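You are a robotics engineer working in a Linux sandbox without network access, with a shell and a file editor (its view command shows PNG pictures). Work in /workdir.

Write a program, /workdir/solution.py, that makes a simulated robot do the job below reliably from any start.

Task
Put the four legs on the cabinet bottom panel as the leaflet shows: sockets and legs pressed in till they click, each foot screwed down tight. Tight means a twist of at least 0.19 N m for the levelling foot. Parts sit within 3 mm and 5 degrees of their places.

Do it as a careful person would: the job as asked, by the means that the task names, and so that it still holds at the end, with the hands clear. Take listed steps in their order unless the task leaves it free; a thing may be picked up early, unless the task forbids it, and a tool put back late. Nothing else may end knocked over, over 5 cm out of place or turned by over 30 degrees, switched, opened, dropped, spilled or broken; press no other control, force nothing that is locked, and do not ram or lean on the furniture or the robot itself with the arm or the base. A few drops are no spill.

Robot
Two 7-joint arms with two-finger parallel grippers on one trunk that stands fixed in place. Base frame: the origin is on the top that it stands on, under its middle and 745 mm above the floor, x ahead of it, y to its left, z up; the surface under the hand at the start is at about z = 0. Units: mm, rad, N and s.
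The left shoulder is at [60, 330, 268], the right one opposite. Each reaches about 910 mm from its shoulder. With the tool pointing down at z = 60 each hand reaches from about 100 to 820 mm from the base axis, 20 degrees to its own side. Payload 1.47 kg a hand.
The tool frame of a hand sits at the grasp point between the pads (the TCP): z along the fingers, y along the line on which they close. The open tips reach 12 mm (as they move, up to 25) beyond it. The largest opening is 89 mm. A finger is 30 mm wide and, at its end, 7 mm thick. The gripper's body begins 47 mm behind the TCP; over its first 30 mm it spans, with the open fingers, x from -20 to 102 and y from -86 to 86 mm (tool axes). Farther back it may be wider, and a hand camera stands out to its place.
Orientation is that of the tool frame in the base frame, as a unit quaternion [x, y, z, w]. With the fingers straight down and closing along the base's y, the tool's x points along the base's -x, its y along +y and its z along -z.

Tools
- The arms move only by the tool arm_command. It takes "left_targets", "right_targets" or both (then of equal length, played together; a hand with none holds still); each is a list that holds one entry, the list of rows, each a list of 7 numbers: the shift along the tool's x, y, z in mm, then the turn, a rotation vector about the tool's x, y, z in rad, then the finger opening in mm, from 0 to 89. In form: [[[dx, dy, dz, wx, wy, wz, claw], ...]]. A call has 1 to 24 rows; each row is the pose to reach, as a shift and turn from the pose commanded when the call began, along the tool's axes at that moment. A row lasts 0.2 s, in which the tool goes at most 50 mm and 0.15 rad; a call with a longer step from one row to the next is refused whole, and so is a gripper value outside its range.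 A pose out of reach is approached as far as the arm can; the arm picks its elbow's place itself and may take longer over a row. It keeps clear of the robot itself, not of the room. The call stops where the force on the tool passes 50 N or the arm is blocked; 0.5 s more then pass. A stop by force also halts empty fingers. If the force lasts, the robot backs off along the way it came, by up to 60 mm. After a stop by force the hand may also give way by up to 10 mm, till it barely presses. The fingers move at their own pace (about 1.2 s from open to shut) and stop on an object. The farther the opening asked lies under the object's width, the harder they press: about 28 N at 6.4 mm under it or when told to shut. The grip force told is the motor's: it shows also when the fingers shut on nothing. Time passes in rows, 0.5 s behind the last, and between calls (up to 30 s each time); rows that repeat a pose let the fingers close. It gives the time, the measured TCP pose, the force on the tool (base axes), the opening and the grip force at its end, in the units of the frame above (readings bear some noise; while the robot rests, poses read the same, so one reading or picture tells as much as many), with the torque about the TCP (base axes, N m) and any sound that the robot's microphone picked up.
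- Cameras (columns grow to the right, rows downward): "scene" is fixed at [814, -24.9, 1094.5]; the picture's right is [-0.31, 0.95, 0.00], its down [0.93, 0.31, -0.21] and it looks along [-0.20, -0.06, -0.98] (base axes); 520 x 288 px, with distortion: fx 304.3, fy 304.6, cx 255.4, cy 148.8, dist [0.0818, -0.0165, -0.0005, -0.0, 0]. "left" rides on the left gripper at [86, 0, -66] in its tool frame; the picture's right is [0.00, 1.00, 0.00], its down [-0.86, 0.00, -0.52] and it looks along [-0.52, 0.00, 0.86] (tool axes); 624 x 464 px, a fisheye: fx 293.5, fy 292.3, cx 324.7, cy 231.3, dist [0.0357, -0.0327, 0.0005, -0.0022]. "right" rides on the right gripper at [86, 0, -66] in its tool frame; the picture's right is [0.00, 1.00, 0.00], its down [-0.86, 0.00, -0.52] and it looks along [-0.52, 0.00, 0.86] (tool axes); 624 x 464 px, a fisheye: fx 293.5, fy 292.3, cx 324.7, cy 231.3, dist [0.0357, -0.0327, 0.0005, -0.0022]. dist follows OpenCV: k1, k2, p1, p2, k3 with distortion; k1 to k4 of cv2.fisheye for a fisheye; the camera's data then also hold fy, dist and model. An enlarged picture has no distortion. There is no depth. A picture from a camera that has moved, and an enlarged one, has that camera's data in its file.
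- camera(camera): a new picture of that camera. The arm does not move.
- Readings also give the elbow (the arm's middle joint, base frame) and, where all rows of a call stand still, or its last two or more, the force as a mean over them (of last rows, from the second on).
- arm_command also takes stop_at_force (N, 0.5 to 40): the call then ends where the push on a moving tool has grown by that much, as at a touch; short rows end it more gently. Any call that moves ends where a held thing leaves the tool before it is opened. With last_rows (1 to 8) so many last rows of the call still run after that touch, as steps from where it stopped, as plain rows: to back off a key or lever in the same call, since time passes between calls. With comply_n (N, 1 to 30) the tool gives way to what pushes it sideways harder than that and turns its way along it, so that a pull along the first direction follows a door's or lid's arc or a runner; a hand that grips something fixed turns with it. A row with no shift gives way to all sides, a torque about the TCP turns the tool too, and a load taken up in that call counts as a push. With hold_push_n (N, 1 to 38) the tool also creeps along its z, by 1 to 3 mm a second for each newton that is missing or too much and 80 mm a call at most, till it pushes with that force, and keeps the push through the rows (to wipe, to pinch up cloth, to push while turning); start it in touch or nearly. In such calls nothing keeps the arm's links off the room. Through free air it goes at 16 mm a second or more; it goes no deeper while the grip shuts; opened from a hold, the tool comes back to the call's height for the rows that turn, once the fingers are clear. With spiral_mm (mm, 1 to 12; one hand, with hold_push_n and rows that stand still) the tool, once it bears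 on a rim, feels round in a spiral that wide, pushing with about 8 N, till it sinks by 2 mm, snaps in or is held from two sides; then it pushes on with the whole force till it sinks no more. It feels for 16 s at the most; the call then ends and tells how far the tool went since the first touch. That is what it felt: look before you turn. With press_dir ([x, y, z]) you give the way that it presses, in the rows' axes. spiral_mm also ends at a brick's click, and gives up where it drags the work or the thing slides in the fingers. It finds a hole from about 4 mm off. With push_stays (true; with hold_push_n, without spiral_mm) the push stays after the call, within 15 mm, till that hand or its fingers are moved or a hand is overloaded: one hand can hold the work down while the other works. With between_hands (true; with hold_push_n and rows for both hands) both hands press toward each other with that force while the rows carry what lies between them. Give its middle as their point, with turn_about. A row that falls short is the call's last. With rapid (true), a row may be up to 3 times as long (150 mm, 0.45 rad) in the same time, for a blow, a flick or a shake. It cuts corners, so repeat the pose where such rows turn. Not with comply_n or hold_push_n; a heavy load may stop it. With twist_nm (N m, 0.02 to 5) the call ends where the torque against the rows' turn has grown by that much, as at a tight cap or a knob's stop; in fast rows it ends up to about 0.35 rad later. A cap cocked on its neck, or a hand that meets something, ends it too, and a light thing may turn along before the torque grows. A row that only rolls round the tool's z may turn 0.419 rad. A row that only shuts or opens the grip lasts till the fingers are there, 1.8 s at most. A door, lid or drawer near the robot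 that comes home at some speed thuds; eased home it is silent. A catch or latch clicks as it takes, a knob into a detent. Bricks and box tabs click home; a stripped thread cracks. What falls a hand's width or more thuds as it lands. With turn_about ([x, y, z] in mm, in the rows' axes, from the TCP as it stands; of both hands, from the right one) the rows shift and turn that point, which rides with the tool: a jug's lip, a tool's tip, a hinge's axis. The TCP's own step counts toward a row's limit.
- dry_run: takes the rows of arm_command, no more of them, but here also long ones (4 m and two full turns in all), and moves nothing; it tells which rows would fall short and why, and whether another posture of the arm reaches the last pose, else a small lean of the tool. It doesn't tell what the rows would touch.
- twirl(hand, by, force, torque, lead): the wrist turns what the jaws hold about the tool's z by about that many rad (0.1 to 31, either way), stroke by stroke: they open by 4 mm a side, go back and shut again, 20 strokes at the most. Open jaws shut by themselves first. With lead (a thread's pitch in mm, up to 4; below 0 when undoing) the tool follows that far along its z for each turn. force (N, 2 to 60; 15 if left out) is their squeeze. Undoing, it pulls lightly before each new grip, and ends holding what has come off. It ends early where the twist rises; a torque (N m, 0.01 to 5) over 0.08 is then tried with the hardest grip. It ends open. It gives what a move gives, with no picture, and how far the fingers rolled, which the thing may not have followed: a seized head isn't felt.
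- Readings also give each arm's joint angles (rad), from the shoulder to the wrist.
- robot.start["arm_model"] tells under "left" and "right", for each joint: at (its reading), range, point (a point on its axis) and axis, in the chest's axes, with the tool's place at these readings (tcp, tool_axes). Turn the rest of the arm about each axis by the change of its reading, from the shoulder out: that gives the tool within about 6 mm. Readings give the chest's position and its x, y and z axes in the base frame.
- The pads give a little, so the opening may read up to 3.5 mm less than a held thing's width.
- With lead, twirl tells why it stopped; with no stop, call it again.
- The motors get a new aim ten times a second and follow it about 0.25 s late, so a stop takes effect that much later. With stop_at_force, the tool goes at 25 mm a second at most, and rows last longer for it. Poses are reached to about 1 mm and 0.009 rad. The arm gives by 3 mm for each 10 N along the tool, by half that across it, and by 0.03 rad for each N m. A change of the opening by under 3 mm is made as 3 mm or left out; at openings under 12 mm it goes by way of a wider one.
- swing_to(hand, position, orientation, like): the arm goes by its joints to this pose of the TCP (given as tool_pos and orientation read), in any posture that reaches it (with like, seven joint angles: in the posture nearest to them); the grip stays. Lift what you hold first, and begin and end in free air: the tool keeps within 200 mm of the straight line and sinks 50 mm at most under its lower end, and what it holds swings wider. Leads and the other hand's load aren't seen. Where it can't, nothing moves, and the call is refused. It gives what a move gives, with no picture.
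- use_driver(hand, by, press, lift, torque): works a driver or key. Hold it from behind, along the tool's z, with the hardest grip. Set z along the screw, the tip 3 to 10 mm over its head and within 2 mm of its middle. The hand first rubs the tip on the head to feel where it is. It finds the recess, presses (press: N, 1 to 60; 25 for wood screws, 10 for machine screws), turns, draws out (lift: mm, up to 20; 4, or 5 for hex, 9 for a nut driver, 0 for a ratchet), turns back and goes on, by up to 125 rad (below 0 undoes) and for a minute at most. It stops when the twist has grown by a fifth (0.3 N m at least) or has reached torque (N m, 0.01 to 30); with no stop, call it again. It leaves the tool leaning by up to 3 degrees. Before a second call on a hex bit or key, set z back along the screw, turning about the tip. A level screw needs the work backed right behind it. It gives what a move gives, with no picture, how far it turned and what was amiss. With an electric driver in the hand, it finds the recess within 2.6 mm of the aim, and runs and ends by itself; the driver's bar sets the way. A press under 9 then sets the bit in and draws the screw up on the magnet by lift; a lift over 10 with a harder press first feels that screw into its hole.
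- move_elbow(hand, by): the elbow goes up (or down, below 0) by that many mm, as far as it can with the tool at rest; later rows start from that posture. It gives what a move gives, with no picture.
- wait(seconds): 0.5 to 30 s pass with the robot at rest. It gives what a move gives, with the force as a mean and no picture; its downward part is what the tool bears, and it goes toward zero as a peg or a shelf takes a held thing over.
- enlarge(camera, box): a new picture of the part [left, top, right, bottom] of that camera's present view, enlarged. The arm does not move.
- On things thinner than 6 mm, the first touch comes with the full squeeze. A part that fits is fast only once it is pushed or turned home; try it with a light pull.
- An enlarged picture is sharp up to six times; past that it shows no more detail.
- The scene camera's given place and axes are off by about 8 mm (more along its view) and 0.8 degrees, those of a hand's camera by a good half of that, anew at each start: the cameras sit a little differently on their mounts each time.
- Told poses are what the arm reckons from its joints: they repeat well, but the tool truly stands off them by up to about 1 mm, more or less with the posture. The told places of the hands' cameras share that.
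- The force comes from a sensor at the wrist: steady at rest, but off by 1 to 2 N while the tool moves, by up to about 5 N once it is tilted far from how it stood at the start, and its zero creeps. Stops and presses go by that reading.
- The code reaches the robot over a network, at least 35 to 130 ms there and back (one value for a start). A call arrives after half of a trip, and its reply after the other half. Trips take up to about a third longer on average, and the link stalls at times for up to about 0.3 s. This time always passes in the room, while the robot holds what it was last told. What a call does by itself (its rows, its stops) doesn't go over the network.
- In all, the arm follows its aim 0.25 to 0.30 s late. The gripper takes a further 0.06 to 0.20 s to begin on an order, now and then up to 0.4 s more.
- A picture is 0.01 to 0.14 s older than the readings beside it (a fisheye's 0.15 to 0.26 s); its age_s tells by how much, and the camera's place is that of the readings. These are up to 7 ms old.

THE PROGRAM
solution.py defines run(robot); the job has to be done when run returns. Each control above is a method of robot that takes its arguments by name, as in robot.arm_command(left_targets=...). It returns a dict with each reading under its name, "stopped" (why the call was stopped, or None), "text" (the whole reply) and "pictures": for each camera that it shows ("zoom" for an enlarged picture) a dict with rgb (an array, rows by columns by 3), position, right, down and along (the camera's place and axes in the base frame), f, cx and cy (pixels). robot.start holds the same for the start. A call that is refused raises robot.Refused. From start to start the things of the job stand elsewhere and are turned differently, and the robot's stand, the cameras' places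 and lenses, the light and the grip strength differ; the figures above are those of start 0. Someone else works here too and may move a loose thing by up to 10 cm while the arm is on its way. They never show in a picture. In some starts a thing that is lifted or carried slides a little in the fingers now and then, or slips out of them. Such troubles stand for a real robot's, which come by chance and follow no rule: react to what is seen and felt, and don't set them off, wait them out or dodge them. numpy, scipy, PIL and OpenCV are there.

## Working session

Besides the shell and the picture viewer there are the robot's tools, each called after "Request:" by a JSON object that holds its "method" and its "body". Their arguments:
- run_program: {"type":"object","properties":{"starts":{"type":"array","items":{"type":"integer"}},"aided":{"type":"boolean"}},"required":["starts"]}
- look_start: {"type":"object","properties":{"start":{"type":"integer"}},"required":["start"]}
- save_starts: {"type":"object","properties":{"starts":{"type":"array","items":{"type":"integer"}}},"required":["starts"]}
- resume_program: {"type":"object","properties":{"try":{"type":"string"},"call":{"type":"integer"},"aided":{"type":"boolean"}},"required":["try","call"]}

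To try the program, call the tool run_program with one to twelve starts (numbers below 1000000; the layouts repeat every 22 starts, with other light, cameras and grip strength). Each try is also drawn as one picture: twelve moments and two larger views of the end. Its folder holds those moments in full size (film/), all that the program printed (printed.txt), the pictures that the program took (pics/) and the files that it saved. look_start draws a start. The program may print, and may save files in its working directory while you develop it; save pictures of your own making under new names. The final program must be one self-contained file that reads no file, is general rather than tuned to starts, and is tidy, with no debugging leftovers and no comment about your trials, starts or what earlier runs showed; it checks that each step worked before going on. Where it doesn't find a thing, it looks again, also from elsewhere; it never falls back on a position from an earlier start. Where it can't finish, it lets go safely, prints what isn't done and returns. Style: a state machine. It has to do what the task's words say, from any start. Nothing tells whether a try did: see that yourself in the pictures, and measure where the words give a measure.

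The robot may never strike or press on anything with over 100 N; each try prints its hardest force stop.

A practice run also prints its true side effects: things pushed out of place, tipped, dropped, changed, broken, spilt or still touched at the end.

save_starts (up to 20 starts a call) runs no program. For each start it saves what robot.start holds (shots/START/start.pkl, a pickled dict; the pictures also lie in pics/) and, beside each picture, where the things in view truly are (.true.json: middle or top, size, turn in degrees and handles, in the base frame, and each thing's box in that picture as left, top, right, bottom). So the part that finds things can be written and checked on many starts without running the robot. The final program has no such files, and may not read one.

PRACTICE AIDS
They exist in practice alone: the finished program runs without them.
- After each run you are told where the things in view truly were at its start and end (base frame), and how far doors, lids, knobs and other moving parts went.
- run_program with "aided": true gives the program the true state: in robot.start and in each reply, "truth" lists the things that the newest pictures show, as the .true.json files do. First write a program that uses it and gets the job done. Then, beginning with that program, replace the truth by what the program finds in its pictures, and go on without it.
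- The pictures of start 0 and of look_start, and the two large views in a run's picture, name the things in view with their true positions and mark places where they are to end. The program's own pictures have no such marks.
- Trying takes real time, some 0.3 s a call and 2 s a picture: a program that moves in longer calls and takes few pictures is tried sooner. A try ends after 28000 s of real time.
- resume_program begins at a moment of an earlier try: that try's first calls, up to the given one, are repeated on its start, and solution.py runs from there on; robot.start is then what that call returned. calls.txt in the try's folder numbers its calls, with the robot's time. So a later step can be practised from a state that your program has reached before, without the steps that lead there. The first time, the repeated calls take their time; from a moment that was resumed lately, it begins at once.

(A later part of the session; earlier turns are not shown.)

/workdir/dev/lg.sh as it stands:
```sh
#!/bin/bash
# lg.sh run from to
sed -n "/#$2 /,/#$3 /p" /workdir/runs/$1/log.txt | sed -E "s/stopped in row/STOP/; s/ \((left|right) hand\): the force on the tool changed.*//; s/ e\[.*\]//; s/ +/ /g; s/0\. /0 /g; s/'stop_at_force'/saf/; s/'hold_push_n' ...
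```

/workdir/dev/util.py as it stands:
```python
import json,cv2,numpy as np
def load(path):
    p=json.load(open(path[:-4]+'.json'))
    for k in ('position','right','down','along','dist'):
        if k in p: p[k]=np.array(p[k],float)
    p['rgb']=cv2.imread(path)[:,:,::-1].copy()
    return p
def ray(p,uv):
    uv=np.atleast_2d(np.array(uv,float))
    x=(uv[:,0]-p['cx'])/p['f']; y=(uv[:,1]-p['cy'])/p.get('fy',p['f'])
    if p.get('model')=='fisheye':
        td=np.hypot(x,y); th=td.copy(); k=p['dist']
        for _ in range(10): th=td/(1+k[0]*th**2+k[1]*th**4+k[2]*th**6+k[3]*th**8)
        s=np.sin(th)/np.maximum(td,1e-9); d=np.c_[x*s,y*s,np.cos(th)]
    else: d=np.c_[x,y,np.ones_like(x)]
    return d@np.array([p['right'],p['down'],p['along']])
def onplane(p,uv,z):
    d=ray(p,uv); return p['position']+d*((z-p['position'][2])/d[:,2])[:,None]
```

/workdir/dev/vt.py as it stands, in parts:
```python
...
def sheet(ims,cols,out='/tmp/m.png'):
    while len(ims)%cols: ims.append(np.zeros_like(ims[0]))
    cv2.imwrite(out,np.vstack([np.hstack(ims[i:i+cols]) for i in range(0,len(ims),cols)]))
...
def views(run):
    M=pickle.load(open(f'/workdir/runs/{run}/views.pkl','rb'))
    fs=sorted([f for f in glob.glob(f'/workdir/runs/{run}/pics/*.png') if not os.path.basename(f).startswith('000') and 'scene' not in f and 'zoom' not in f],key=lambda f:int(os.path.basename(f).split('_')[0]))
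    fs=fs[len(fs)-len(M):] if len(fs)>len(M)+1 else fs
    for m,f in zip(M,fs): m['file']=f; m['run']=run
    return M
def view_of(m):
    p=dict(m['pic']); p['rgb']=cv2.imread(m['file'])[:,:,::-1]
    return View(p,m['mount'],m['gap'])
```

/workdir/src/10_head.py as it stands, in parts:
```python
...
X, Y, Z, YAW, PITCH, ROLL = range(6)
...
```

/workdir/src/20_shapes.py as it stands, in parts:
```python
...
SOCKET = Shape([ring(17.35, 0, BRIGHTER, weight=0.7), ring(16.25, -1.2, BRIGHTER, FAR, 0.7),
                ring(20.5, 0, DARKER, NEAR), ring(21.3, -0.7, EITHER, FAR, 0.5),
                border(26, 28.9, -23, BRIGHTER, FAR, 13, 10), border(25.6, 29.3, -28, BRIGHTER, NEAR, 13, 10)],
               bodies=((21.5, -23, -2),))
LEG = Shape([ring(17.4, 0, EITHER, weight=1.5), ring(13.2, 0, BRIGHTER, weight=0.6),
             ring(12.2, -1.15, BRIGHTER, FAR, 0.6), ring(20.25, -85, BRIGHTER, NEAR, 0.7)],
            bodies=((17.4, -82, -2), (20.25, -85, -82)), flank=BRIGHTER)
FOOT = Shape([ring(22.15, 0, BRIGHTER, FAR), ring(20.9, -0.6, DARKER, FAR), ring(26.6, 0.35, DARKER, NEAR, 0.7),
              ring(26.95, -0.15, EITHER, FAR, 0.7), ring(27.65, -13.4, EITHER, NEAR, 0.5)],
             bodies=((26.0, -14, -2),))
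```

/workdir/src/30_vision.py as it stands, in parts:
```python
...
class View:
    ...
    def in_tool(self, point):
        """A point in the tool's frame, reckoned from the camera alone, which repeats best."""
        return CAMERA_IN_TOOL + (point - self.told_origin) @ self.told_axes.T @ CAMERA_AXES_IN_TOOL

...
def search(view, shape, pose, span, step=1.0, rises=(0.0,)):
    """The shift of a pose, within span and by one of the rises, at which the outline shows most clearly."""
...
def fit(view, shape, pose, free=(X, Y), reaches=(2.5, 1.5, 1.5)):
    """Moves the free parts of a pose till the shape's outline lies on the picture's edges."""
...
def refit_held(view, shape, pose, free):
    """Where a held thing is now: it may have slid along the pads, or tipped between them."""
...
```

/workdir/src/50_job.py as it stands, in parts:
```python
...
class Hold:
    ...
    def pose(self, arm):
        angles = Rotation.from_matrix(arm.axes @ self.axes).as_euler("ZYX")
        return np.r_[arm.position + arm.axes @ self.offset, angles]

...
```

```bash
cd /workdir; dev/lg.sh 040_start34 166 190 220; cat runs/040_start34/printed.txt | head -30
```

```text
 #166 210.9 l n2 [ 0 0 0 0 0 0 54.7] -> [563.2, 94.5, 120.2] tilt[6 0] F[0.3, -0.1, 0.2] T[0.0, 0.05, 0.03] g54.9 j7 0.48 
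VERIFY the far left leg
 #167 211.7 l n1 [ 0.27 0 -45. 0 0 0 54.7 ] -> [561.9, 95.5, 151.4] tilt[4 2] F[0.4, 0.1, -0.1] T[-0.02, 0.08, 0.02] g54.9 j7 0.48 
 #168 212.8 l n2 [ 0.16 -0.08 -39.6 0 0 0 54.7 ] -> [562.5, 95.2, 191.5] tilt[4 2] F[0.2, 0.1, 0.0] T[-0.04, 0.02, 0.03] g54.9 j7 0.47 
 #169 213.8 l n2 [ 1.5 0.16 -14.49 0 0 0.01 54.7 ] -> [563.4, 95.1, 206.0] tilt[4 2] F[0.4, 0.0, 0.2] T[-0.02, 0.06, 0.02] g54.9 j7 0.46 
 #170 look 35 left [('leg socket', [564.0, 95.0, 27.0], 90.0, 0), ('cabinet leg', [564.0, 95.0, 79.0], 90.0, 0)]
 locate ['LEG'] [564.16 94.36 132. ] [-0.34 0 0 ] moved [ 0.22 -0.65 1. ] share 0.69
PLAN the far left leg
FIND the near left leg
 #171 216.3 l n9 [-170.07 -242.29 5.81 0 0 0.07 76. ] -> [396.1, 338.9, 200.3] tilt[6 0] F[0.2, -0.2, 0.0] T[0.01, 0.03, 0.02] g75.7 j7 -0.06 
 #172 217.3 l n2 [-0.42 -0.17 14.3 0 -0.01 0 76. ] -> [395.8, 339.0, 185.7] tilt[-4 4] F[0.2, 0.1, 0.1] T[-0.01, 0.03, 0.03] g76.0 j7 -0.06 
 #173 look 36 left [('cabinet leg', [395.0, 338.0, 59.0], 86.0, 0)]
 locate ['LEG'] [394.66 338.4 111. ] [-4.33 0 0 ] moved [-1.12 -0.7 0 ] share 0.84
GRIP the near left leg
 #174 218.6 l n3 [-0.92 0.85 40.7 0 0 0 76. ] -> [394.7, 338.5, 144.9] tilt[-4 4] F[0.2, 0.2, 0.0] T[-0.03, 0.03, 0.04] g75.7 j7 -0.06 
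 #175 221.6 l n12 [ 0.19 0.17 44.9 0 0 0 76. ] {saf: 6} -> [394.5, 338.6, 99.9] tilt[-4 4] F[0.3, 0.1, 0.4] T[-0.02, 0.06, 0.03] g75.7 j7 -0.07 
 #176 look 37 left [('cabinet leg', [395.0, 338.0, 59.0], 86.0, 0)]
 locate ['LEG'] [393.93 338.19 111. ] [-4.33 0 0 ] moved [-0.73 -0.2 0 ] share 0.34
SETBACK it has gone
RECOVER the near left leg
 #177 222.7 l n2 [ 0 0 0 0 0 0 76.] -> [394.6, 338.6, 100.2] tilt[-2 4] F[0.3, 0.0, 0.2] T[-0.02, 0.06, 0.02] g75.7 j7 -0.07 
 #178 224.2 l n5 [ -0.21 -0.39 -99.8 0 0 0 76. ] -> [394.3, 338.7, 200.4] tilt[0 4] F[0.3, 0.0, 0.1] T[-0.02, 0.05, 0.01] g75.7 j7 -0.06 
FIND the near left leg
 #179 225.2 l n2 [ 1.45 -0.45 14.4 0 0 0 76. ] -> [396.7, 339.2, 185.5] tilt[-4 4] F[0.3, -0.1, 0.2] T[0.0, 0.05, 0.03] g76.0 j7 -0.06 
 #180 look 38 left [('cabinet leg', [395.0, 338.0, 59.0], 86.0, 0)]
 locate ['LEG'] [394.49 338.25 111. ] [-4.33 0 0 ] moved [-1.29 -0.84 0 ] share 0.85
GRIP the near left leg
 #181 226.5 l n3 [-1.96 1.27 40.5 0 0 0 76. ] -> [393.9, 337.7, 145.0] tilt[-4 4] F[0.1, -0.1, 0.1] T[0.0, 0.01, 0.03] g76.0 j7 -0.06 
 #182 229.5 l n12 [ 0.19 0.17 45. 0 0 0 76. ] {saf: 6} -> [394.1, 337.4, 99.4] tilt[-4 4] F[0.3, -0.1, 0.2] T[0.0, 0.04, 0.03] g75.7 j7 -0.07 
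 #183 230.9 l n4 [ 0.32 -0.88 -0.6 0 0 0 76. ] -> [394.2, 338.2, 100.7] tilt[-2 4] F[0.3, -0.1, 0.2] T[0.0, 0.05, 0.02] g76.0 j7 -0.07 
 #184 look 39 left [('cabinet leg', [395.0, 338.0, 59.0], 86.0, 0)]
 locate ['LEG'] [394.33 337.6 111. ] [-4.33 0 0 ] moved [-0.16 -0.65 0 ] share 0.38
 #185 233.0 l n2 [0 0 0 0 0 0 0.] -> [394.1, 338.2, 100.7] tilt[-2 4] F[0.2, 0.1, 0.5] T[0.01, 0.05, 0.03] g34.8 j7 -0.07 
 #186 234.2 l n3 [ -0.06 -0.12 -30 0 0 0 0 ] -> [394.1, 338.8, 130.2] tilt[-4 4] F[0.3, 0.0, -0.4] T[-0.03, 0.05, 0.03] g34.8 j7 -0.07 
AIM the near left leg
 #187 235.3 l n3 [ -0.46 -0.42 -109.8 0 0 0 0 ] -> [394.7, 339.1, 240.6] tilt[-4 4] F[0.3, 0.0, -0.5] T[-0.02, 0.05, 0.03] g34.8 j7 -0.06 
 #188 237.7 l n8 [ 27.2 241.78 -0.44 0 0 -0.07 0 ] -> [403.2, 95.3, 240.3] tilt[-2 2] F[0.2, 0.1, -0.4] T[-0.04, 0.04, 0.03] g34.8 j7 0.53 
 #189 look 40 left [('leg socket', [404.0, 95.0, 27.0], 90.0, 0), ('cabinet leg', [404.0, 96.0, 198.0], 90.0, 0)]
 held moved [ 1.04 -0.03 1.77] [0 0 0.] share 0.83
 locate ['SOCKET'] [403.66 95.15 46. ] [-0.34 0 0 ] moved [-0.28 -0.82 0 ] share 0.76
 #190 239.2 l n4 [-0.78 0.39 94.37 0 0 0 0 ] -> [402.1, 95.7, 146.4] tilt[-2 2] F[0.3, 0.1, -0.4] T[-0.03, 0.04, 0.02] g34.8 j7 0.57 
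  in grip # 176
At the near left leg: it has gone
  in set_foot # 259
At the far left foot: the leg isn't under it
  in set_foot # 263
At the far left foot: its stud doesn't go in
  in set_foot # 267
At the far left foot: its stud doesn't go in
  in set_foot # 271
At the far left foot: its stud doesn't go in
  in set_foot # 276
At the far left foot: the leg isn't under it
  in set_foot # 280
At the far left foot: its stud doesn't go in
  in set_foot # 284
At the far left foot: its stud doesn't go in
  in set_foot # 289
At the far left foot: the leg isn't under it
Not done: the far left foot, the near left foot, the far right foot, the near right foot
calls 295 looks 65
```

```bash
cd /workdir; python3 - <<'E'
import re,glob,collections
S=collections.defaultdict(list)
for f in sorted(glob.glob('runs/03[23]_*/log.txt')+glob.glob('runs/040_*/log.txt')):
    st=None
    for l in open(f):
        m=re.match(r'([A-Z_]+) the \w+ \w+ (\w+)',l)
        if m: st=(m[1],m[2])
        m=re.search(r"locate \['(\w+)'\].*share ([\d.]+)",l)
        if m: S[st+(m[1],)].append(float(m[2]))
        m=re.search(r"held moved.*share ([\d.]+)",l)
        if m: S[st+('held',)].append(float(m[1]))
import numpy as np
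for k,v in sorted(S.items()): print(k,len(v),np.percentile(v,[0,5,25,50,100]).round(2))
E
```

```text
('AIM', 'foot', 'LEG') 56 [0.58 0.61 0.64 0.67 0.8 ]
('AIM', 'foot', 'held') 39 [0.76 0.76 0.78 0.8  0.9 ]
('AIM', 'leg', 'SOCKET') 50 [0.61 0.65 0.74 0.77 0.86]
('AIM', 'leg', 'held') 24 [0.68 0.68 0.74 0.78 0.89]
('AIM', 'socket', 'HOLE_PAIR') 76 [0.   0.26 1.   1.   1.  ]
('AIM', 'socket', 'held') 25 [0.7  0.77 0.82 0.86 0.93]
('FIND', 'foot', 'FOOT') 27 [0.81 0.85 0.88 0.89 0.95]
('FIND', 'leg', 'LEG') 53 [0.73 0.75 0.78 0.81 0.88]
('FIND', 'socket', 'SOCKET') 61 [0.57 0.63 0.68 0.78 0.93]
('GRIP', 'foot', 'FOOT') 27 [0.71 0.72 0.8  0.81 0.92]
('GRIP', 'leg', 'LEG') 51 [0.34 0.46 0.76 0.83 0.91]
('GRIP', 'socket', 'SOCKET') 61 [0.41 0.5  0.59 0.9  1.  ]
('SET_FOOT', 'foot', 'LEG') 25 [0.26 0.27 0.32 0.33 0.48]
('TIGHTEN', 'foot', 'FOOT') 68 [0.7  0.74 0.82 0.87 0.95]
('VERIFY', 'foot', 'FOOT') 18 [0.76 0.79 0.9  0.92 0.98]
('VERIFY', 'leg', 'LEG') 50 [0.2  0.63 0.67 0.7  0.77]
('VERIFY', 'socket', 'SOCKET') 58 [0.49 0.6  0.69 0.81 0.94]
```

```bash
cd /workdir; cat > /tmp/a.py <<'E'
from vt import *
M=views('040_start34')
ims=[]
for n in (37,39,53,54):
    v=view_of(M[n]); ims.append(cv2.resize((255*(v.rgb/255)**.7).astype(np.uint8)[:,:,::-1],None,fx=1,fy=1))
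sheet(ims,2)
E
cd dev && python3 /tmp/a.py 2>&1 | tail -3 || true; PYTHONPATH=/workdir/dev python3 /tmp/a.py
```

```text
  File "/tmp/a.py", line 1, in <module>
    from vt import *
ModuleNotFoundError: No module named 'vt'Traceback (most recent call last):
  File "/tmp/a.py", line 1, in <module>
    from vt import *
  File "/workdir/dev/vt.py", line 2, in <module>
    from util import load
  File "/workdir/dev/util.py", line 1, in <module>
    import json,cv2,numpy as np
ModuleNotFoundError: No module named 'cv2'
```

View /tmp/m.png

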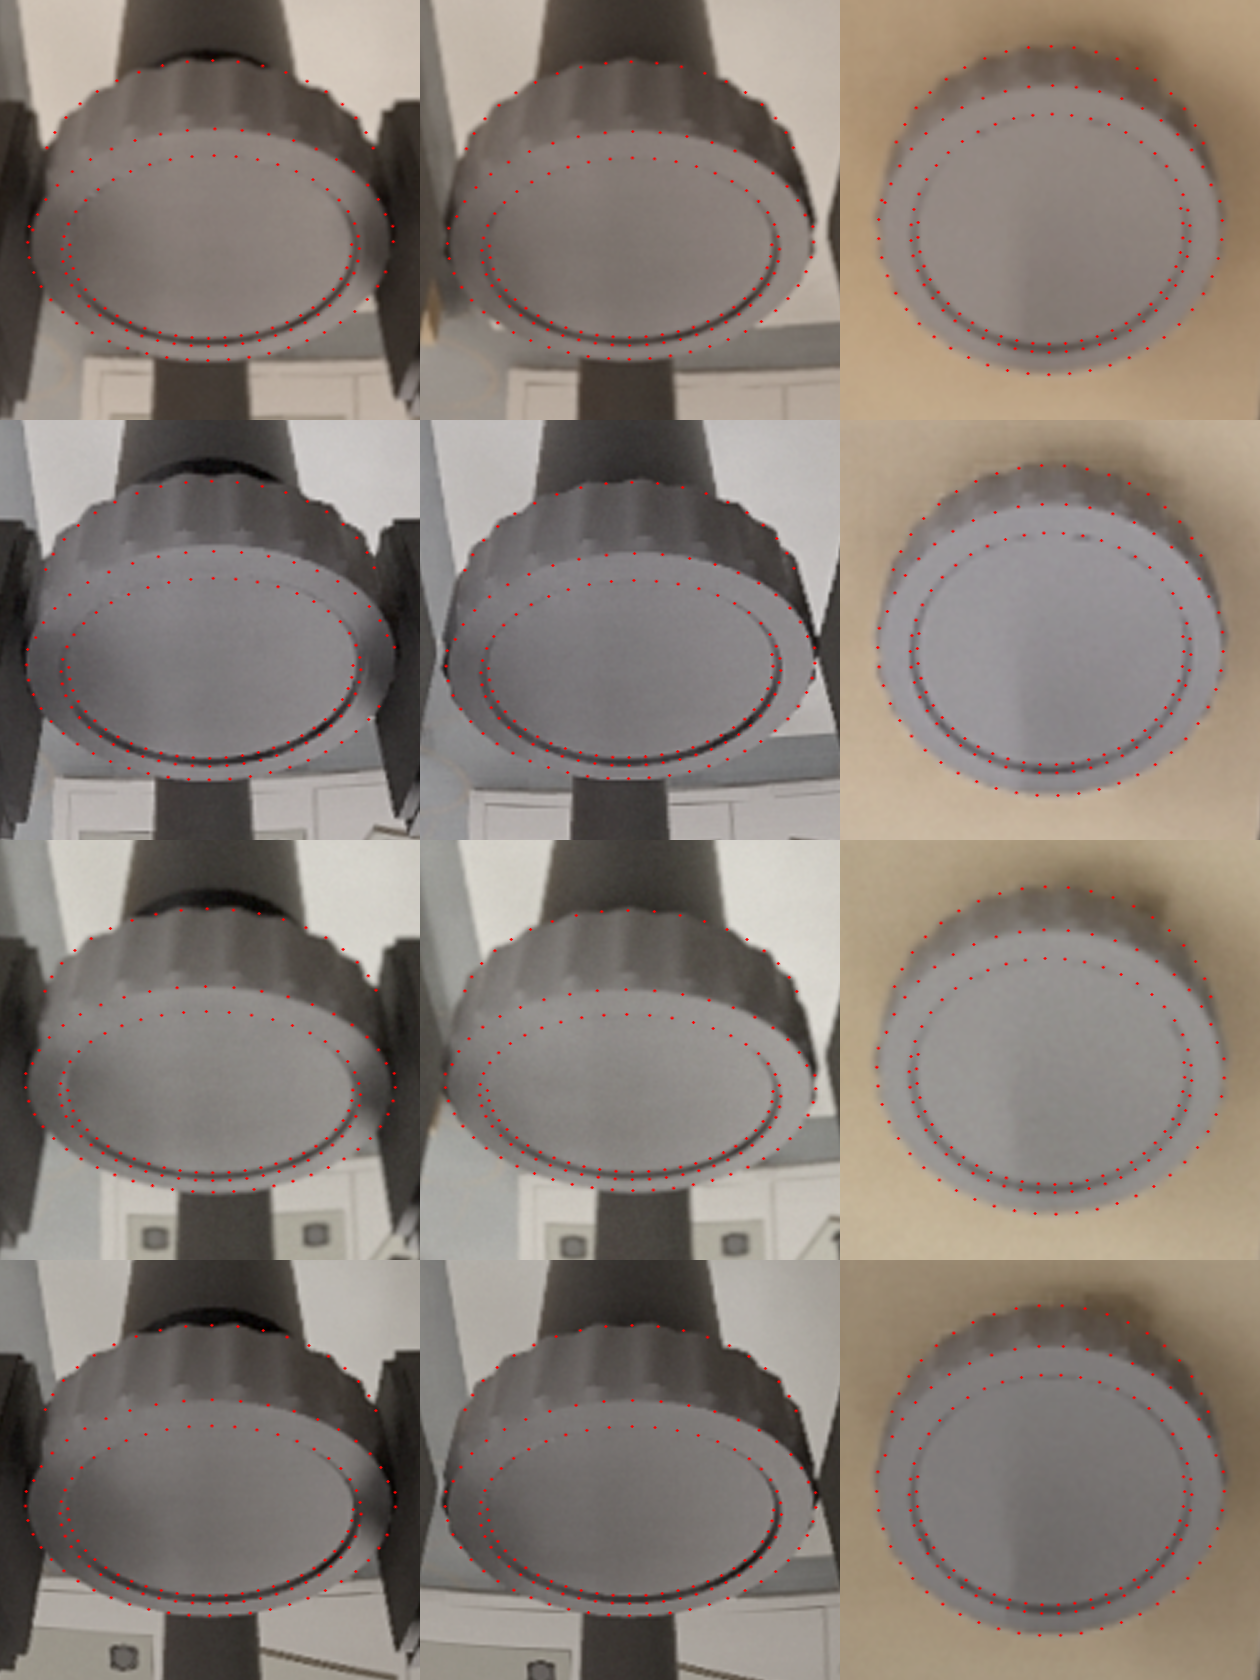

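```bash
cd /workdir; echo $PYTHONPATH; cat > dev/py.sh <<'E'
#!/bin/bash
# py.sh script : runs with vt preloaded
cd /workdir; (echo "import sys; sys.path.insert(0,'/workdir/dev')"; echo "from vt import *"; cat ${1:--}) > /tmp/_s.py; python3 /tmp/_s.py "${@:2}"
E
chmod +x dev/py.sh; dev/py.sh <<'E'
M=views('040_start34')
ims=[]
for n in (37,39,52,53):
    v=view_of(M[n]); ims.append((255*(v.rgb/255)**.7).astype(np.uint8)[:,:,::-1])
sheet(ims,2)
E
```

```text
(no output)
```

View /tmp/m.png

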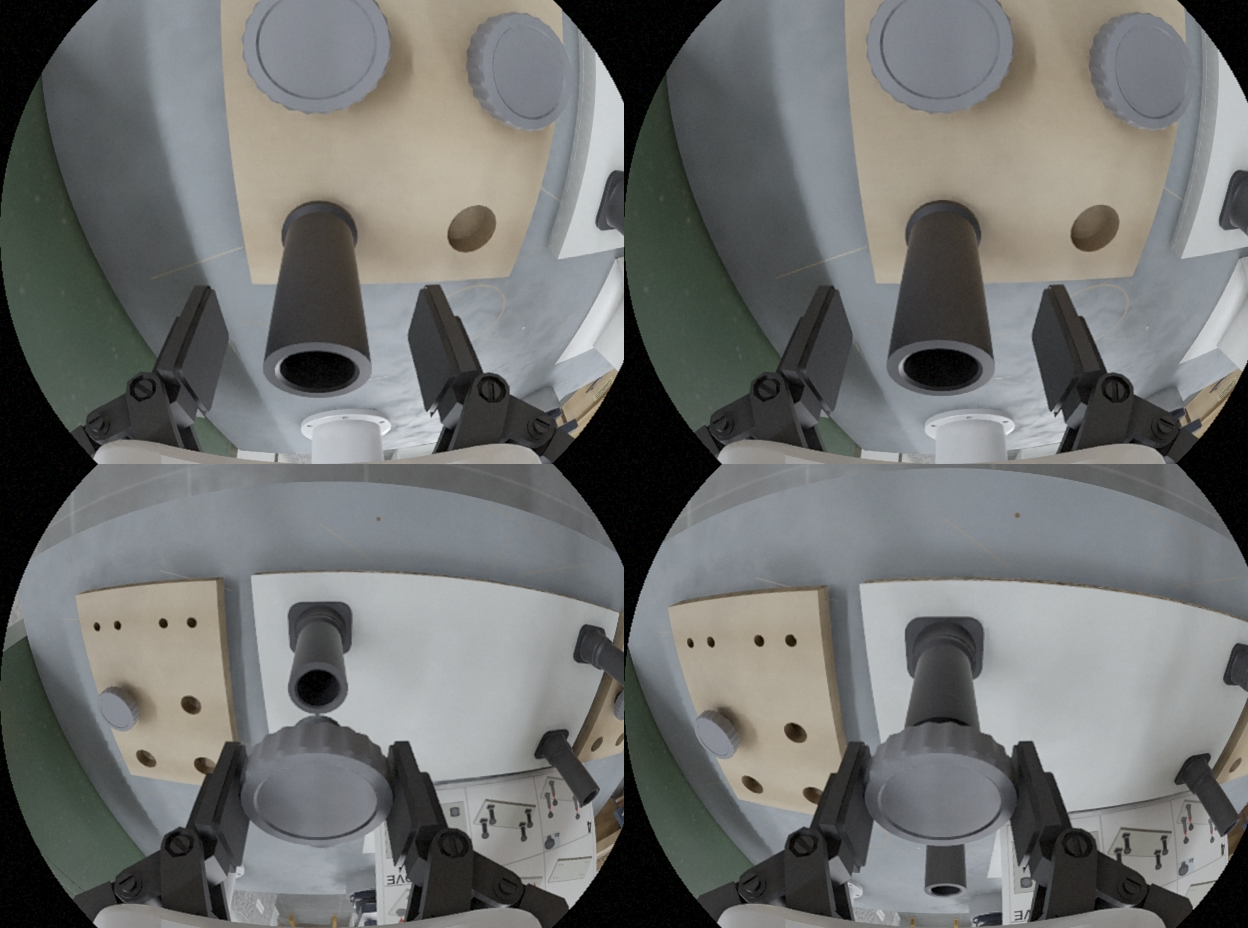

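```bash
cd /workdir; dev/py.sh <<'E'
import collections
K={'socket':(SOCKET,(X,Y,YAW)),'leg':(LEG,(X,Y)),'foot':(FOOT,(X,Y))}
R=collections.defaultdict(list)
for run in [f'040_start{i}' for i in range(32,38)]:
    M=views(run)
    for i,m in enumerate(M[:-1]):
        if m['state']=='grip' and M[i+1]['state']=='aim':
            k=m['task'].split()[-1]; sh,fr=K[k]; a=M[i+1]
            v0,v1=view_of(m),view_of(a)
            r0=fit(v0,sh,search(v0,sh,m['part'],5),(*fr,Z),(3,2,1.5,1.5))
            off,ax=a['hold']; p=np.r_[a['position']+a['axes']@off,Rotation.from_matrix(a['axes']@ax).as_euler('ZYX')]
            r1=refit_held(v1,sh,p,fr)
            d0=v0.in_tool(r0.pose[:3])-v0.in_tool(m['part'][:3]); d1=v1.in_tool(r1.pose[:3])-v1.in_tool(p[:3])
            R[k].append(np.r_[d0,d1,r0.share])
            if k=='foot': print(run,m['arm'][0],d0,d1,round(r0.share,2))
for k,v in R.items():
    v=np.array(v); print(k,len(v),'r0',v[:,:3].mean(0),v[:,:3].std(0),'r1',v[:,3:6].mean(0),v[:,3:6].std(0),'diff',(v[:,3:6]-v[:,:3]).mean(0),(v[:,3:6]-v[:,:3]).std(0),'min share',v[:,6].min())
E
```

```text
040_start32 l [-0.61 -0.01  0.09] [-0.87  0.17  0.17] 0.87
040_start33 l [-0.11  0.03  0.02] [ 0.08  0.04 -0.99] 0.92
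040_start33 l [ 0.09  0.15 -0.45] [ 0.18  0.44 -0.42] 0.91
040_start33 r [-0.79  0.25  0.43] [-1.    1.33 -0.23] 0.86
040_start33 r [-0.   -0.23 -0.26] [-0.13  0.79 -0.09] 0.86
040_start34 l [ 0.99  0.41 -1.06] [ 1.86  0.85 -1.22] 0.84
040_start35 l [-0.92  0.29  0.21] [-1.    0.66  0.41] 0.81
040_start35 l [-0.04  0.1   0.5 ] [-0.25  0.18 -0.37] 0.82
040_start35 r [-0.03 -0.06 -0.35] [-0.32  0.28 -0.14] 0.84
040_start35 r [ 0.08  0.22 -0.3 ] [ 0.27  0.33 -0.13] 0.84
040_start36 l [-0.51  0.11  0.05] [-0.64  0.56 -0.26] 0.9
040_start37 l [ 0.1  -0.08 -0.22] [-0.04  0.72 -1.18] 0.9
socket 24 r0 [-0.11  0.26 -0.18] [0.35 0.37 0.49] r1 [-0.17  0.35 -0.25] [0.53 0.34 0.36] diff [-0.06  0.09 -0.06] [0.36 0.52 0.33] min share 0.8557251908396946
leg 24 r0 [ 0.22  0.18 -0.29] [0.37 0.21 0.39] r1 [ 0.49  0.34 -0.45] [0.46 0.54 0.98] diff [ 0.27  0.15 -0.16] [0.31 0.55 0.92] min share 0.8110322228290555
foot 12 r0 [-0.15  0.1  -0.11] [0.49 0.17 0.41] r1 [-0.16  0.53 -0.37] [0.74 0.35 0.49] diff [-0.01  0.43 -0.26] [0.31 0.34 0.46] min share 0.8114169215086646
```

```bash
cd /workdir; cat runs/033_start31/printed.txt | head; grep -n "SETBACK" runs/033_start31/log.txt | head -3; n=$(grep -n "SETBACK" runs/033_start31/log.txt | head -1 | cut -d: -f1); sed -n "$((n-12)),$((n+8))p" runs/033_start31/log.txt | sed -E "s/ e\[[^]]*\]//; s/ +/ /g; s/0\. /0 /g" | cut -c1-260; python3 - <<'E'
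import json
t=json.load(open('/workdir/shots/0/pics/000_scene.true.json')) if __import__('os').path.exists('/workdir/shots/0/pics/000_scene.true.json') else None
print(json.dumps(t)[:2500])
E
ls shots/0 shots/0/pics
```

```text
heard thud aim the far left socket # 63
  in aim # 63
At the far left socket: stopped in row 5 (left hand): the held thing left the tool; the commanded pose is now the measured one
Not done: the far left socket, the near left socket, the far right socket, the near right socket, the far left leg, the near left leg, the far right leg, the near right leg, the far left foot, the near left foot, the far right foot, the near right foot
calls 68 looks 20
76:SETBACK stopped in row 5 (left hand): the held thing left the tool; the commanded pose is now the measured one
 locate ['SOCKET'] [585.1 235.75 50 ] [-1.08 0 0 ] moved [-0.37 -0.13 0 ] share 0.67
GRIP the far left socket
 #56 63.4 l n3 [ 0.15 0.57 40.7 0 0.01 0.01 76. ] -> [585.2, 235.9, 84.0] tilt[ 4 -4] F[-0.2, 0.0, 0.3] T[0.0, -0.03, 0.02] g76.0 j7 0.15 
 #57 65.6 l n8 [-0.13 -0.12 31. 0 0 0 76. ] {'stop_at_force': 6} -> [585.5, 236.0, 53.6] tilt[ 4 -4] F[0.1, 0.1, 0.1] T[-0.02, 0.01, 0.03] g76.0 j7 0.15 
 #58 look 16 left [('leg socket', [585.0, 235.0, 31.0], 89.0, 0)]
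 locate ['SOCKET'] [584.68 235.16 50 ] [-1.08 0 0 ] moved [-0.42 -0.59 0 ] share 0.86
 #59 67.7 l n2 [0 0 0 0 0 0 0.] -> [585.6, 236.0, 53.7] tilt[8 4] F[0.1, 0.0, 0.2] T[-0.02, 0.02, 0.02] g42.8 j7 0.15 
 #60 look 17 left [('leg socket', [585.0, 236.0, 31.0], 89.0, 0)]
 #61 69.1 l n4 [ 0.24 -0.12 -30 0 0 0 0 ] -> [585.6, 235.6, 84.1] tilt[8 4] F[-0.1, 0.1, -0.7] T[0.0, -0.01, 0.01] g42.8 j7 0.15 
AIM the far left socket
 #62 70.3 l n3 [ 0.68 -0.35 -85.9 0 0 0 0 ] -> [585.4, 236.3, 168.9] tilt[6 4] F[0.1, 0.1, -0.6] T[-0.03, 0.01, 0.02] g42.8 j7 0.15 
 #63 72.0 l n5 [-16.61 141.28 -1.77 0 -0.01 -0.02 0 ] -> [566.1, 95.0, 171.0] tilt[4 0] F[0.2, -0.1, 0.0] T[0.01, 0.03, 0.02] g31.6 j7 0.46 stopped in row 5 (left hand): the held thing left the tool; the commanded pose is now the measured one HEARD thud
SETBACK stopped in row 5 (left hand): the held thing left the tool; the commanded pose is now the measured one
RECOVER the far left socket
GIVE_UP the far left socket
 #64 look 18 left [('leg socket', [564.0, 92.0, 38.0], 122.0, 1)]
 #65 74.2 l n2 [ 0 0 0 0 0 0 76.] -> [566.4, 95.5, 170.8] tilt[4 0] F[0.0, 0.3, -0.4] T[-0.03, -0.01, 0.03] g75.6 j7 0.46 
 #66 75.6 l n4 [ 0.52 0 -129.2 0 0 0 76. ] -> [565.2, 95.1, 299.7] tilt[6 0] F[0.4, 0.0, -0.2] T[-0.01, 0.05, 0.02] g75.6 j7 0.45 
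 #67 look 19 left [('leg socket', [564.0, 92.0, 38.0], 122.0, 0)]
PARK the far left socket
 #68 77.6 l n6 [ -80.2 -180.15 -0.78 0 -0.01 0 76. ] -> [485.4, 275.9, 301.1] tilt[0 2] F[0.3, 0.1, 0.0] T[-0.01, 0.04, 0.01] g75.6 j7 0.14 
{"time_s": 0.0, "things": [{"name": "leg socket", "centre": [590.0, -476.0, 31.0], "size": [58.0, 52.0, 39.0], "yaw": 93.0, "tilt": 0, "foot_top_z": [11.0, 50.0], "box": [148, 103, 167, 119]}, {"name": "cabinet leg", "centre": [400.0, -486.0, 59.0], "size": [41.0, 41.0, 105.0], "yaw": 93.0, "tilt": 0, "foot_top_z": [6.0, 111.0], "box": [163, 48, 180, 70]}, {"name": "levelling foot", "centre": [495.0, -481.0, 27.0], "size": [56.0, 56.0, 42.0], "yaw": 93.0, "tilt": 0, "foot_top_z": [6.0, 49.0], "box": [157, 78, 173, 94]}, {"name": "leg socket", "centre": [585.0, -384.0, 31.0], "size": [58.0, 52.0, 39.0], "yaw": 93.0, "tilt": 0, "foot_top_z": [11.0, 50.0], "box": [173, 110, 191, 126]}, {"name": "cabinet leg", "centre": [395.0, -394.0, 59.0], "size": [41.0, 41.0, 105.0], "yaw": 93.0, "tilt": 0, "foot_top_z": [6.0, 111.0], "box": [188, 55, 203, 76]}, {"name": "levelling foot", "centre": [490.0, -389.0, 27.0], "size": [56.0, 56.0, 42.0], "yaw": 93.0, "tilt": 0, "foot_top_z": [6.0, 49.0], "box": [181, 85, 197, 101]}, {"name": "leg socket", "centre": [580.0, 229.0, 31.0], "size": [58.0, 52.0, 39.0], "yaw": 90.0, "tilt": 0, "foot_top_z": [11.0, 50.0], "box": [334, 163, 353, 182]}, {"name": "cabinet leg", "centre": [390.0, 229.0, 59.0], "size": [41.0, 41.0, 105.0], "yaw": 90.0, "tilt": 0, "foot_top_z": [6.0, 111.0], "box": [352, 113, 372, 129]}, {"name": "levelling foot", "centre": [485.0, 229.0, 27.0], "size": [56.0, 56.0, 42.0], "yaw": 90.0, "tilt": 0, "foot_top_z": [6.0, 49.0], "box": [344, 138, 361, 155]}, {"name": "leg socket", "centre": [580.0, 321.0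, 31.0], "size": [58.0, 52.0, 39.0], "yaw": 90.0, "tilt": 0, "foot_top_z": [11.0, 50.0], "box": [359, 173, 379, 190]}, {"name": "cabinet leg", "centre": [390.0, 321.0, 59.0], "size": [41.0, 41.0, 105.0], "yaw": 90.0, "tilt": 0, "foot_top_z": [6.0, 111.0], "box": [377, 120, 399, 137]}, {"name": "levelling foot", "centre": [485.0, 321.0, 27.0], "size": [56.0, 56.0, 42.0], "yaw": 90.0, "tilt": 0, "foot_top_z": [6.0, 49.0], "box": [369, 147, 387, 164]}, {"name": "leg holder", "centre": [485.0, 275.0, 11.0], "size": [180.0, 270.0, 22.0], "yaw": 90.0, "tilt": 0, "foot_top_z": [0.0, 22.0], "box": [326, 112, 397, 197]}, {"name": "cabinet bottom panel", "centre": [485.0, -75.0, 9.0], "size": [460.0, 264.0, 18.0], "yaw": 90.0, "tilt": 0, "foot_top_z": [0.0, 18.0], "box": [199, 70, 339, 176]}, {"name": "cabinet base leaflet", "centre": [182.0, -45.0, 133.0], "size": [420.0, 193.0, 265.0], "yaw": 93.0, "tilt": 0, "foot_top_z":
shots/0:
pics
start.pkl

shots/0/pics:
000_left.json
000_left.png
000_left.true.json
000_right.json
000_right.png
000_right.true.json
000_scene.json
000_scene.png
000_scene.true.json
```

```bash
cd /workdir; dev/py.sh <<'E'
ims=[cv2.imread(f'/workdir/shots/{i}/pics/000_scene.png') for i in range(0,12)]
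sheet(ims,3)
E
```

```text
(no output)
```

View /tmp/m.png

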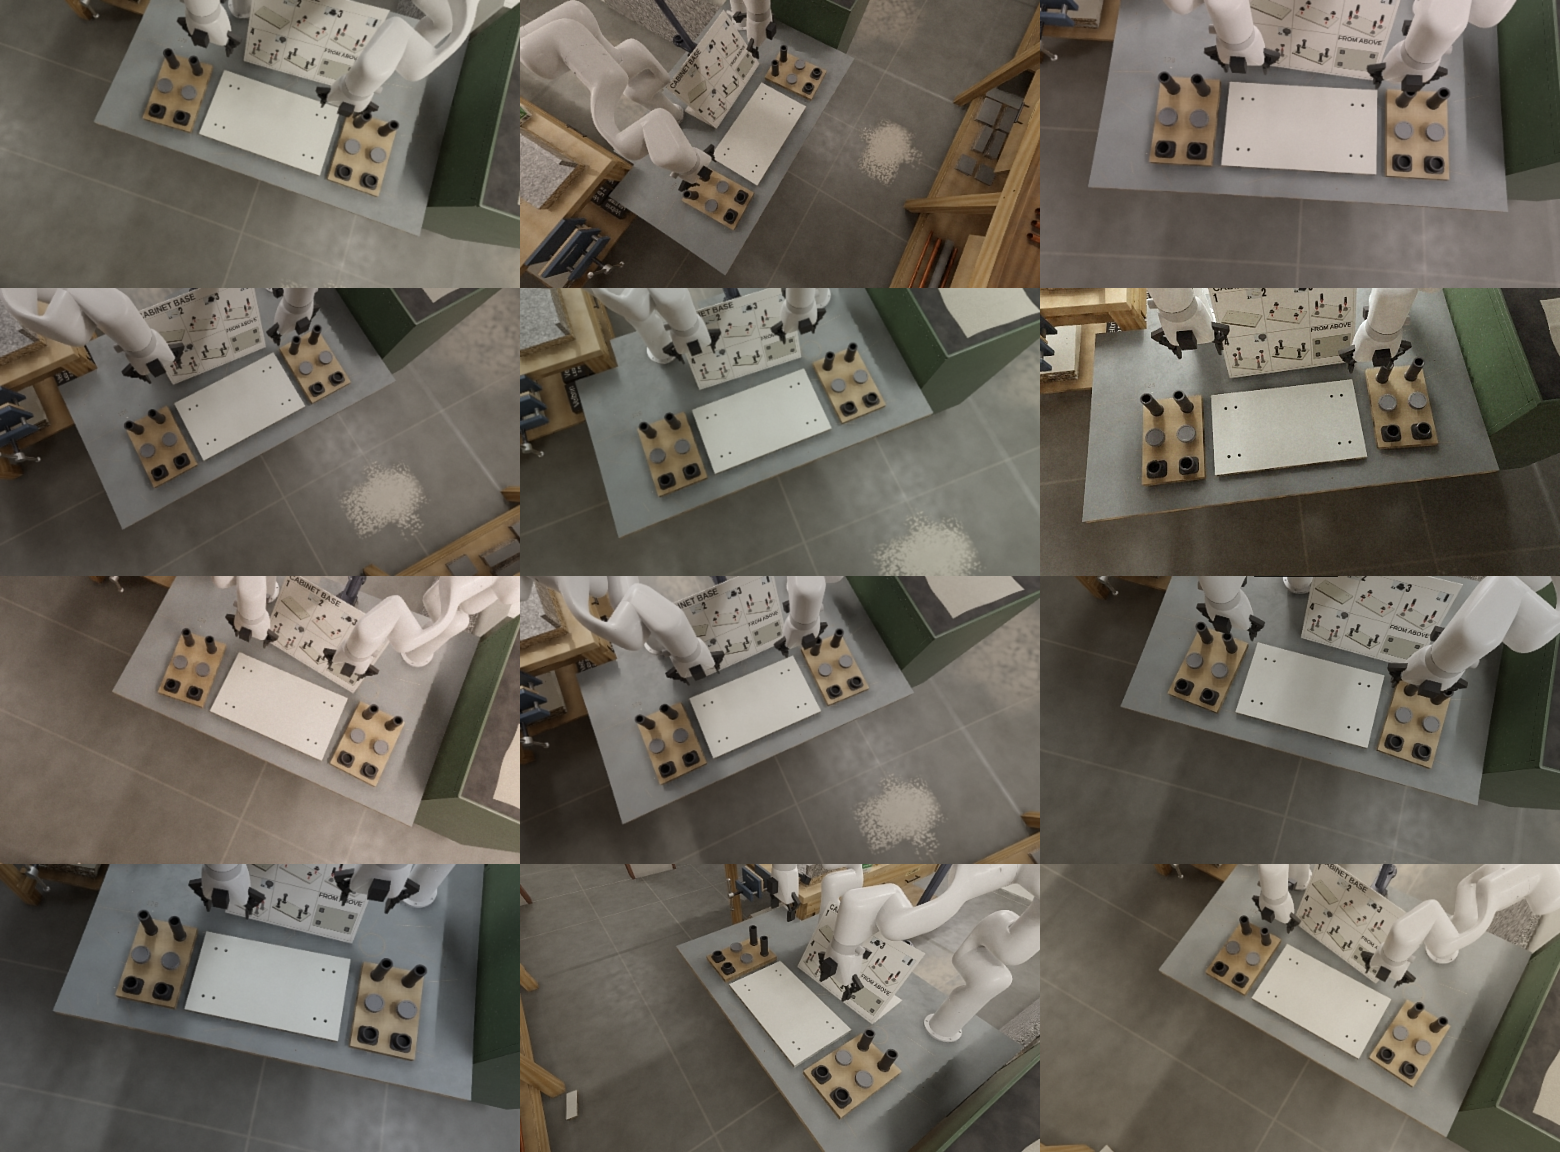

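```bash
cd /workdir; for r in 32 34 35; do grep -A1 "^SET_FOOT" runs/040_start$r/log.txt | grep "#" | sed -E "s/ e\[[^]]*\]//; s/ +/ /g; s/0\. /0 /g; s/stopped in row/STOP/; s/\((left|right).*//; s/\{[^}]*\}//; s/n[0-9]+ \[[^]]*\]//" | cut -c1-160; done; grep -n "LEG\b\|stud\|Ø24" -r dev/*.md 2>/dev/null | head -3
```

```text
 #257 371.5 l   -> [566.8, 96.2, 163.1] tilt[0 0] F[-0.1, 0.2, -0.2] T[-0.03, -0.02, 0.01] g55.2 j7 0.48 
 #262 377.0 l   -> [567.3, 95.6, 171.0] tilt[0 0] F[-1.1, -0.2, 0.3] T[0.07, -0.05, 0.01] g55.2 j7 0.48 STOP 9 
 #267 383.8 l   -> [566.9, 95.0, 170.7] tilt[0 2] F[-0.3, 0.4, -0.1] T[0.03, -0.03, 0.01] g55.2 j7 0.48 STOP 10 
 #275 394.8 l   -> [567.5, 95.6, 171.2] tilt[0 0] F[-0.8, 0.3, 0.5] T[0.0, 0.02, 0.02] g55.2 j7 0.48 STOP 9 
 #281 403.6 l   -> [566.7, 95.9, 163.3] tilt[0 0] F[0.1, -0.1, -0.2] T[-0.01, -0.01, 0.01] g55.2 j7 0.48 
 #287 410.4 l   -> [567.4, 95.1, 171.3] tilt[0 0] F[-0.3, 0.6, 0.4] T[-0.04, 0.01, 0.02] g55.2 j7 0.48 STOP 9 
 #295 421.5 l   -> [567.2, 95.0, 171.2] tilt[0 2] F[-0.5, 0.3, 0.3] T[0.04, -0.02, 0.01] g55.2 j7 0.48 STOP 9 
 #299 426.7 l   -> [567.3, 95.6, 171.0] tilt[0 0] F[-0.7, 0.3, 0.7] T[0.01, 0.02, 0.0] g55.2 j7 0.48 STOP 10 
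 #258 335.5 l   -> [562.7, 94.6, 162.5] tilt[2 2] F[0.2, 0.0, -0.2] T[-0.03, -0.02, 0.02] g55.6 j7 0.49 
 #263 340.3 l   -> [562.8, 94.6, 170.5] tilt[4 2] F[1.5, -0.5, -0.9] T[-0.05, -0.08, 0.02] g55.6 j7 0.49 STOP 9 
 #267 344.9 l   -> [562.8, 94.6, 171.4] tilt[4 2] F[1.2, -0.3, -0.8] T[-0.06, -0.08, 0.01] g55.6 j7 0.49 STOP 9 
 #271 349.6 l   -> [562.6, 94.7, 169.2] tilt[4 2] F[1.5, -0.4, -0.8] T[-0.04, -0.08, 0.03] g55.6 j7 0.49 STOP 9 
 #275 355.0 l   -> [562.7, 94.8, 162.8] tilt[2 2] F[0.4, 0.2, -0.3] T[-0.05, -0.02, 0.03] g55.6 j7 0.49 
 #280 359.9 l   -> [562.7, 94.8, 169.0] tilt[4 2] F[1.5, -0.4, -0.9] T[-0.06, -0.1, 0.02] g55.6 j7 0.49 STOP 10 
 #284 364.8 l   -> [562.8, 94.7, 168.8] tilt[4 2] F[1.7, -0.5, -0.9] T[-0.07, -0.08, 0.03] g55.6 j7 0.49 STOP 10 
 #288 370.4 l   -> [563.0, 94.8, 162.0] tilt[2 2] F[0.6, 0.2, -0.3] T[-0.05, -0.02, 0.03] g55.6 j7 0.49 
 #248 336.1 l   -> [565.7, 195.2, 162.9] tilt[4 2] F[0.2, -0.2, -0.5] T[0.0, 0.03, 0.02] g55.6 j7 0.29 
 #253 341.8 l   -> [566.0, 195.1, 163.4] tilt[4 2] F[0.2, -0.1, -0.4] T[-0.01, 0.03, 0.03] g55.6 j7 0.29 
 #315 439.8 l   -> [405.9, 194.9, 162.9] tilt[0 4] F[0.3, -0.1, -0.3] T[-0.01, 0.04, 0.02] g55.6 j7 0.31 
 #320 445.8 l   -> [404.9, 195.2, 161.9] tilt[0 4] F[0.3, -0.3, -0.5] T[0.01, 0.03, 0.02] g55.6 j7 0.31 
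 #325 451.8 l   -> [405.0, 195.2, 162.6] tilt[0 4] F[0.4, -0.3, -0.4] T[0.0, 0.03, 0.02] g55.6 j7 0.31 
 #334 462.5 l   -> [405.8, 195.1, 171.3] tilt[0 4] F[-0.4, -0.7, -0.2] T[-0.02, 0.06, 0.02] g55.6 j7 0.31 STOP 9 
 #340 471.0 l   -> [405.3, 194.9, 163.0] tilt[2 4] F[0.4, -0.1, -0.1] T[0.0, 0.04, 0.02] g55.6 j7 0.31 
 #346 478.4 l   -> [405.4, 194.9, 163.7] tilt[0 4] F[0.3, -0.2, -0.1] T[0.0, 0.04, 0.01] g55.6 j7 0.31 
 #351 484.4 l   -> [405.1, 195.1, 163.0] tilt[0 4] F[0.3, 0.0, -0.2] T[-0.02, 0.04, 0.02] g55.6 j7 0.31 
 #426 596.7 r   -> [565.1, -144.6, 162.8] tilt[-2 -4] F[0.6, 0.3, -0.7] T[-0.06, 0.06, 0.0] g55.6 j7 0.30 
 #431 601.8 r   -> [566.0, -144.7, 170.8] tilt[ 6 -6] F[0.7, 0.4, -0.9] T[-0.04, 0.15, 0.0] g55.6 j7 0.31 STOP 9 
 #435 606.7 r   -> [566.0, -145.0, 171.1] tilt[ 4 -2] F[0.3, 0.1, -1.2] T[-0.02, 0.09, 0.0] g55.6 j7 0.31 STOP 9 
 #442 616.5 r   -> [564.9, -144.7, 163.0] tilt[ 4 -2] F[0.2, -0.2, -0.4] T[0.0, 0.02, 0.0] g55.6 j7 0.31 
 #504 712.6 r   -> [404.2, -144.9, 163.6] tilt[-4 2] F[0.5, 0.1, -0.6] T[0.0, 0.08, 0.0] g55.6 j7 0.45 
 #509 718.4 r   -> [404.7, -144.6, 162.9] tilt[-4 2] F[0.7, 0.1, -0.2] T[-0.02, 0.12, 0.0] g55.6 j7 0.45 
 #514 724.1 r   -> [404.7, -144.5, 162.8] tilt[-4 2] F[0.8, -0.1, -0.5] T[0.0, 0.14, 0.0] g55.6 j7 0.45 
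```

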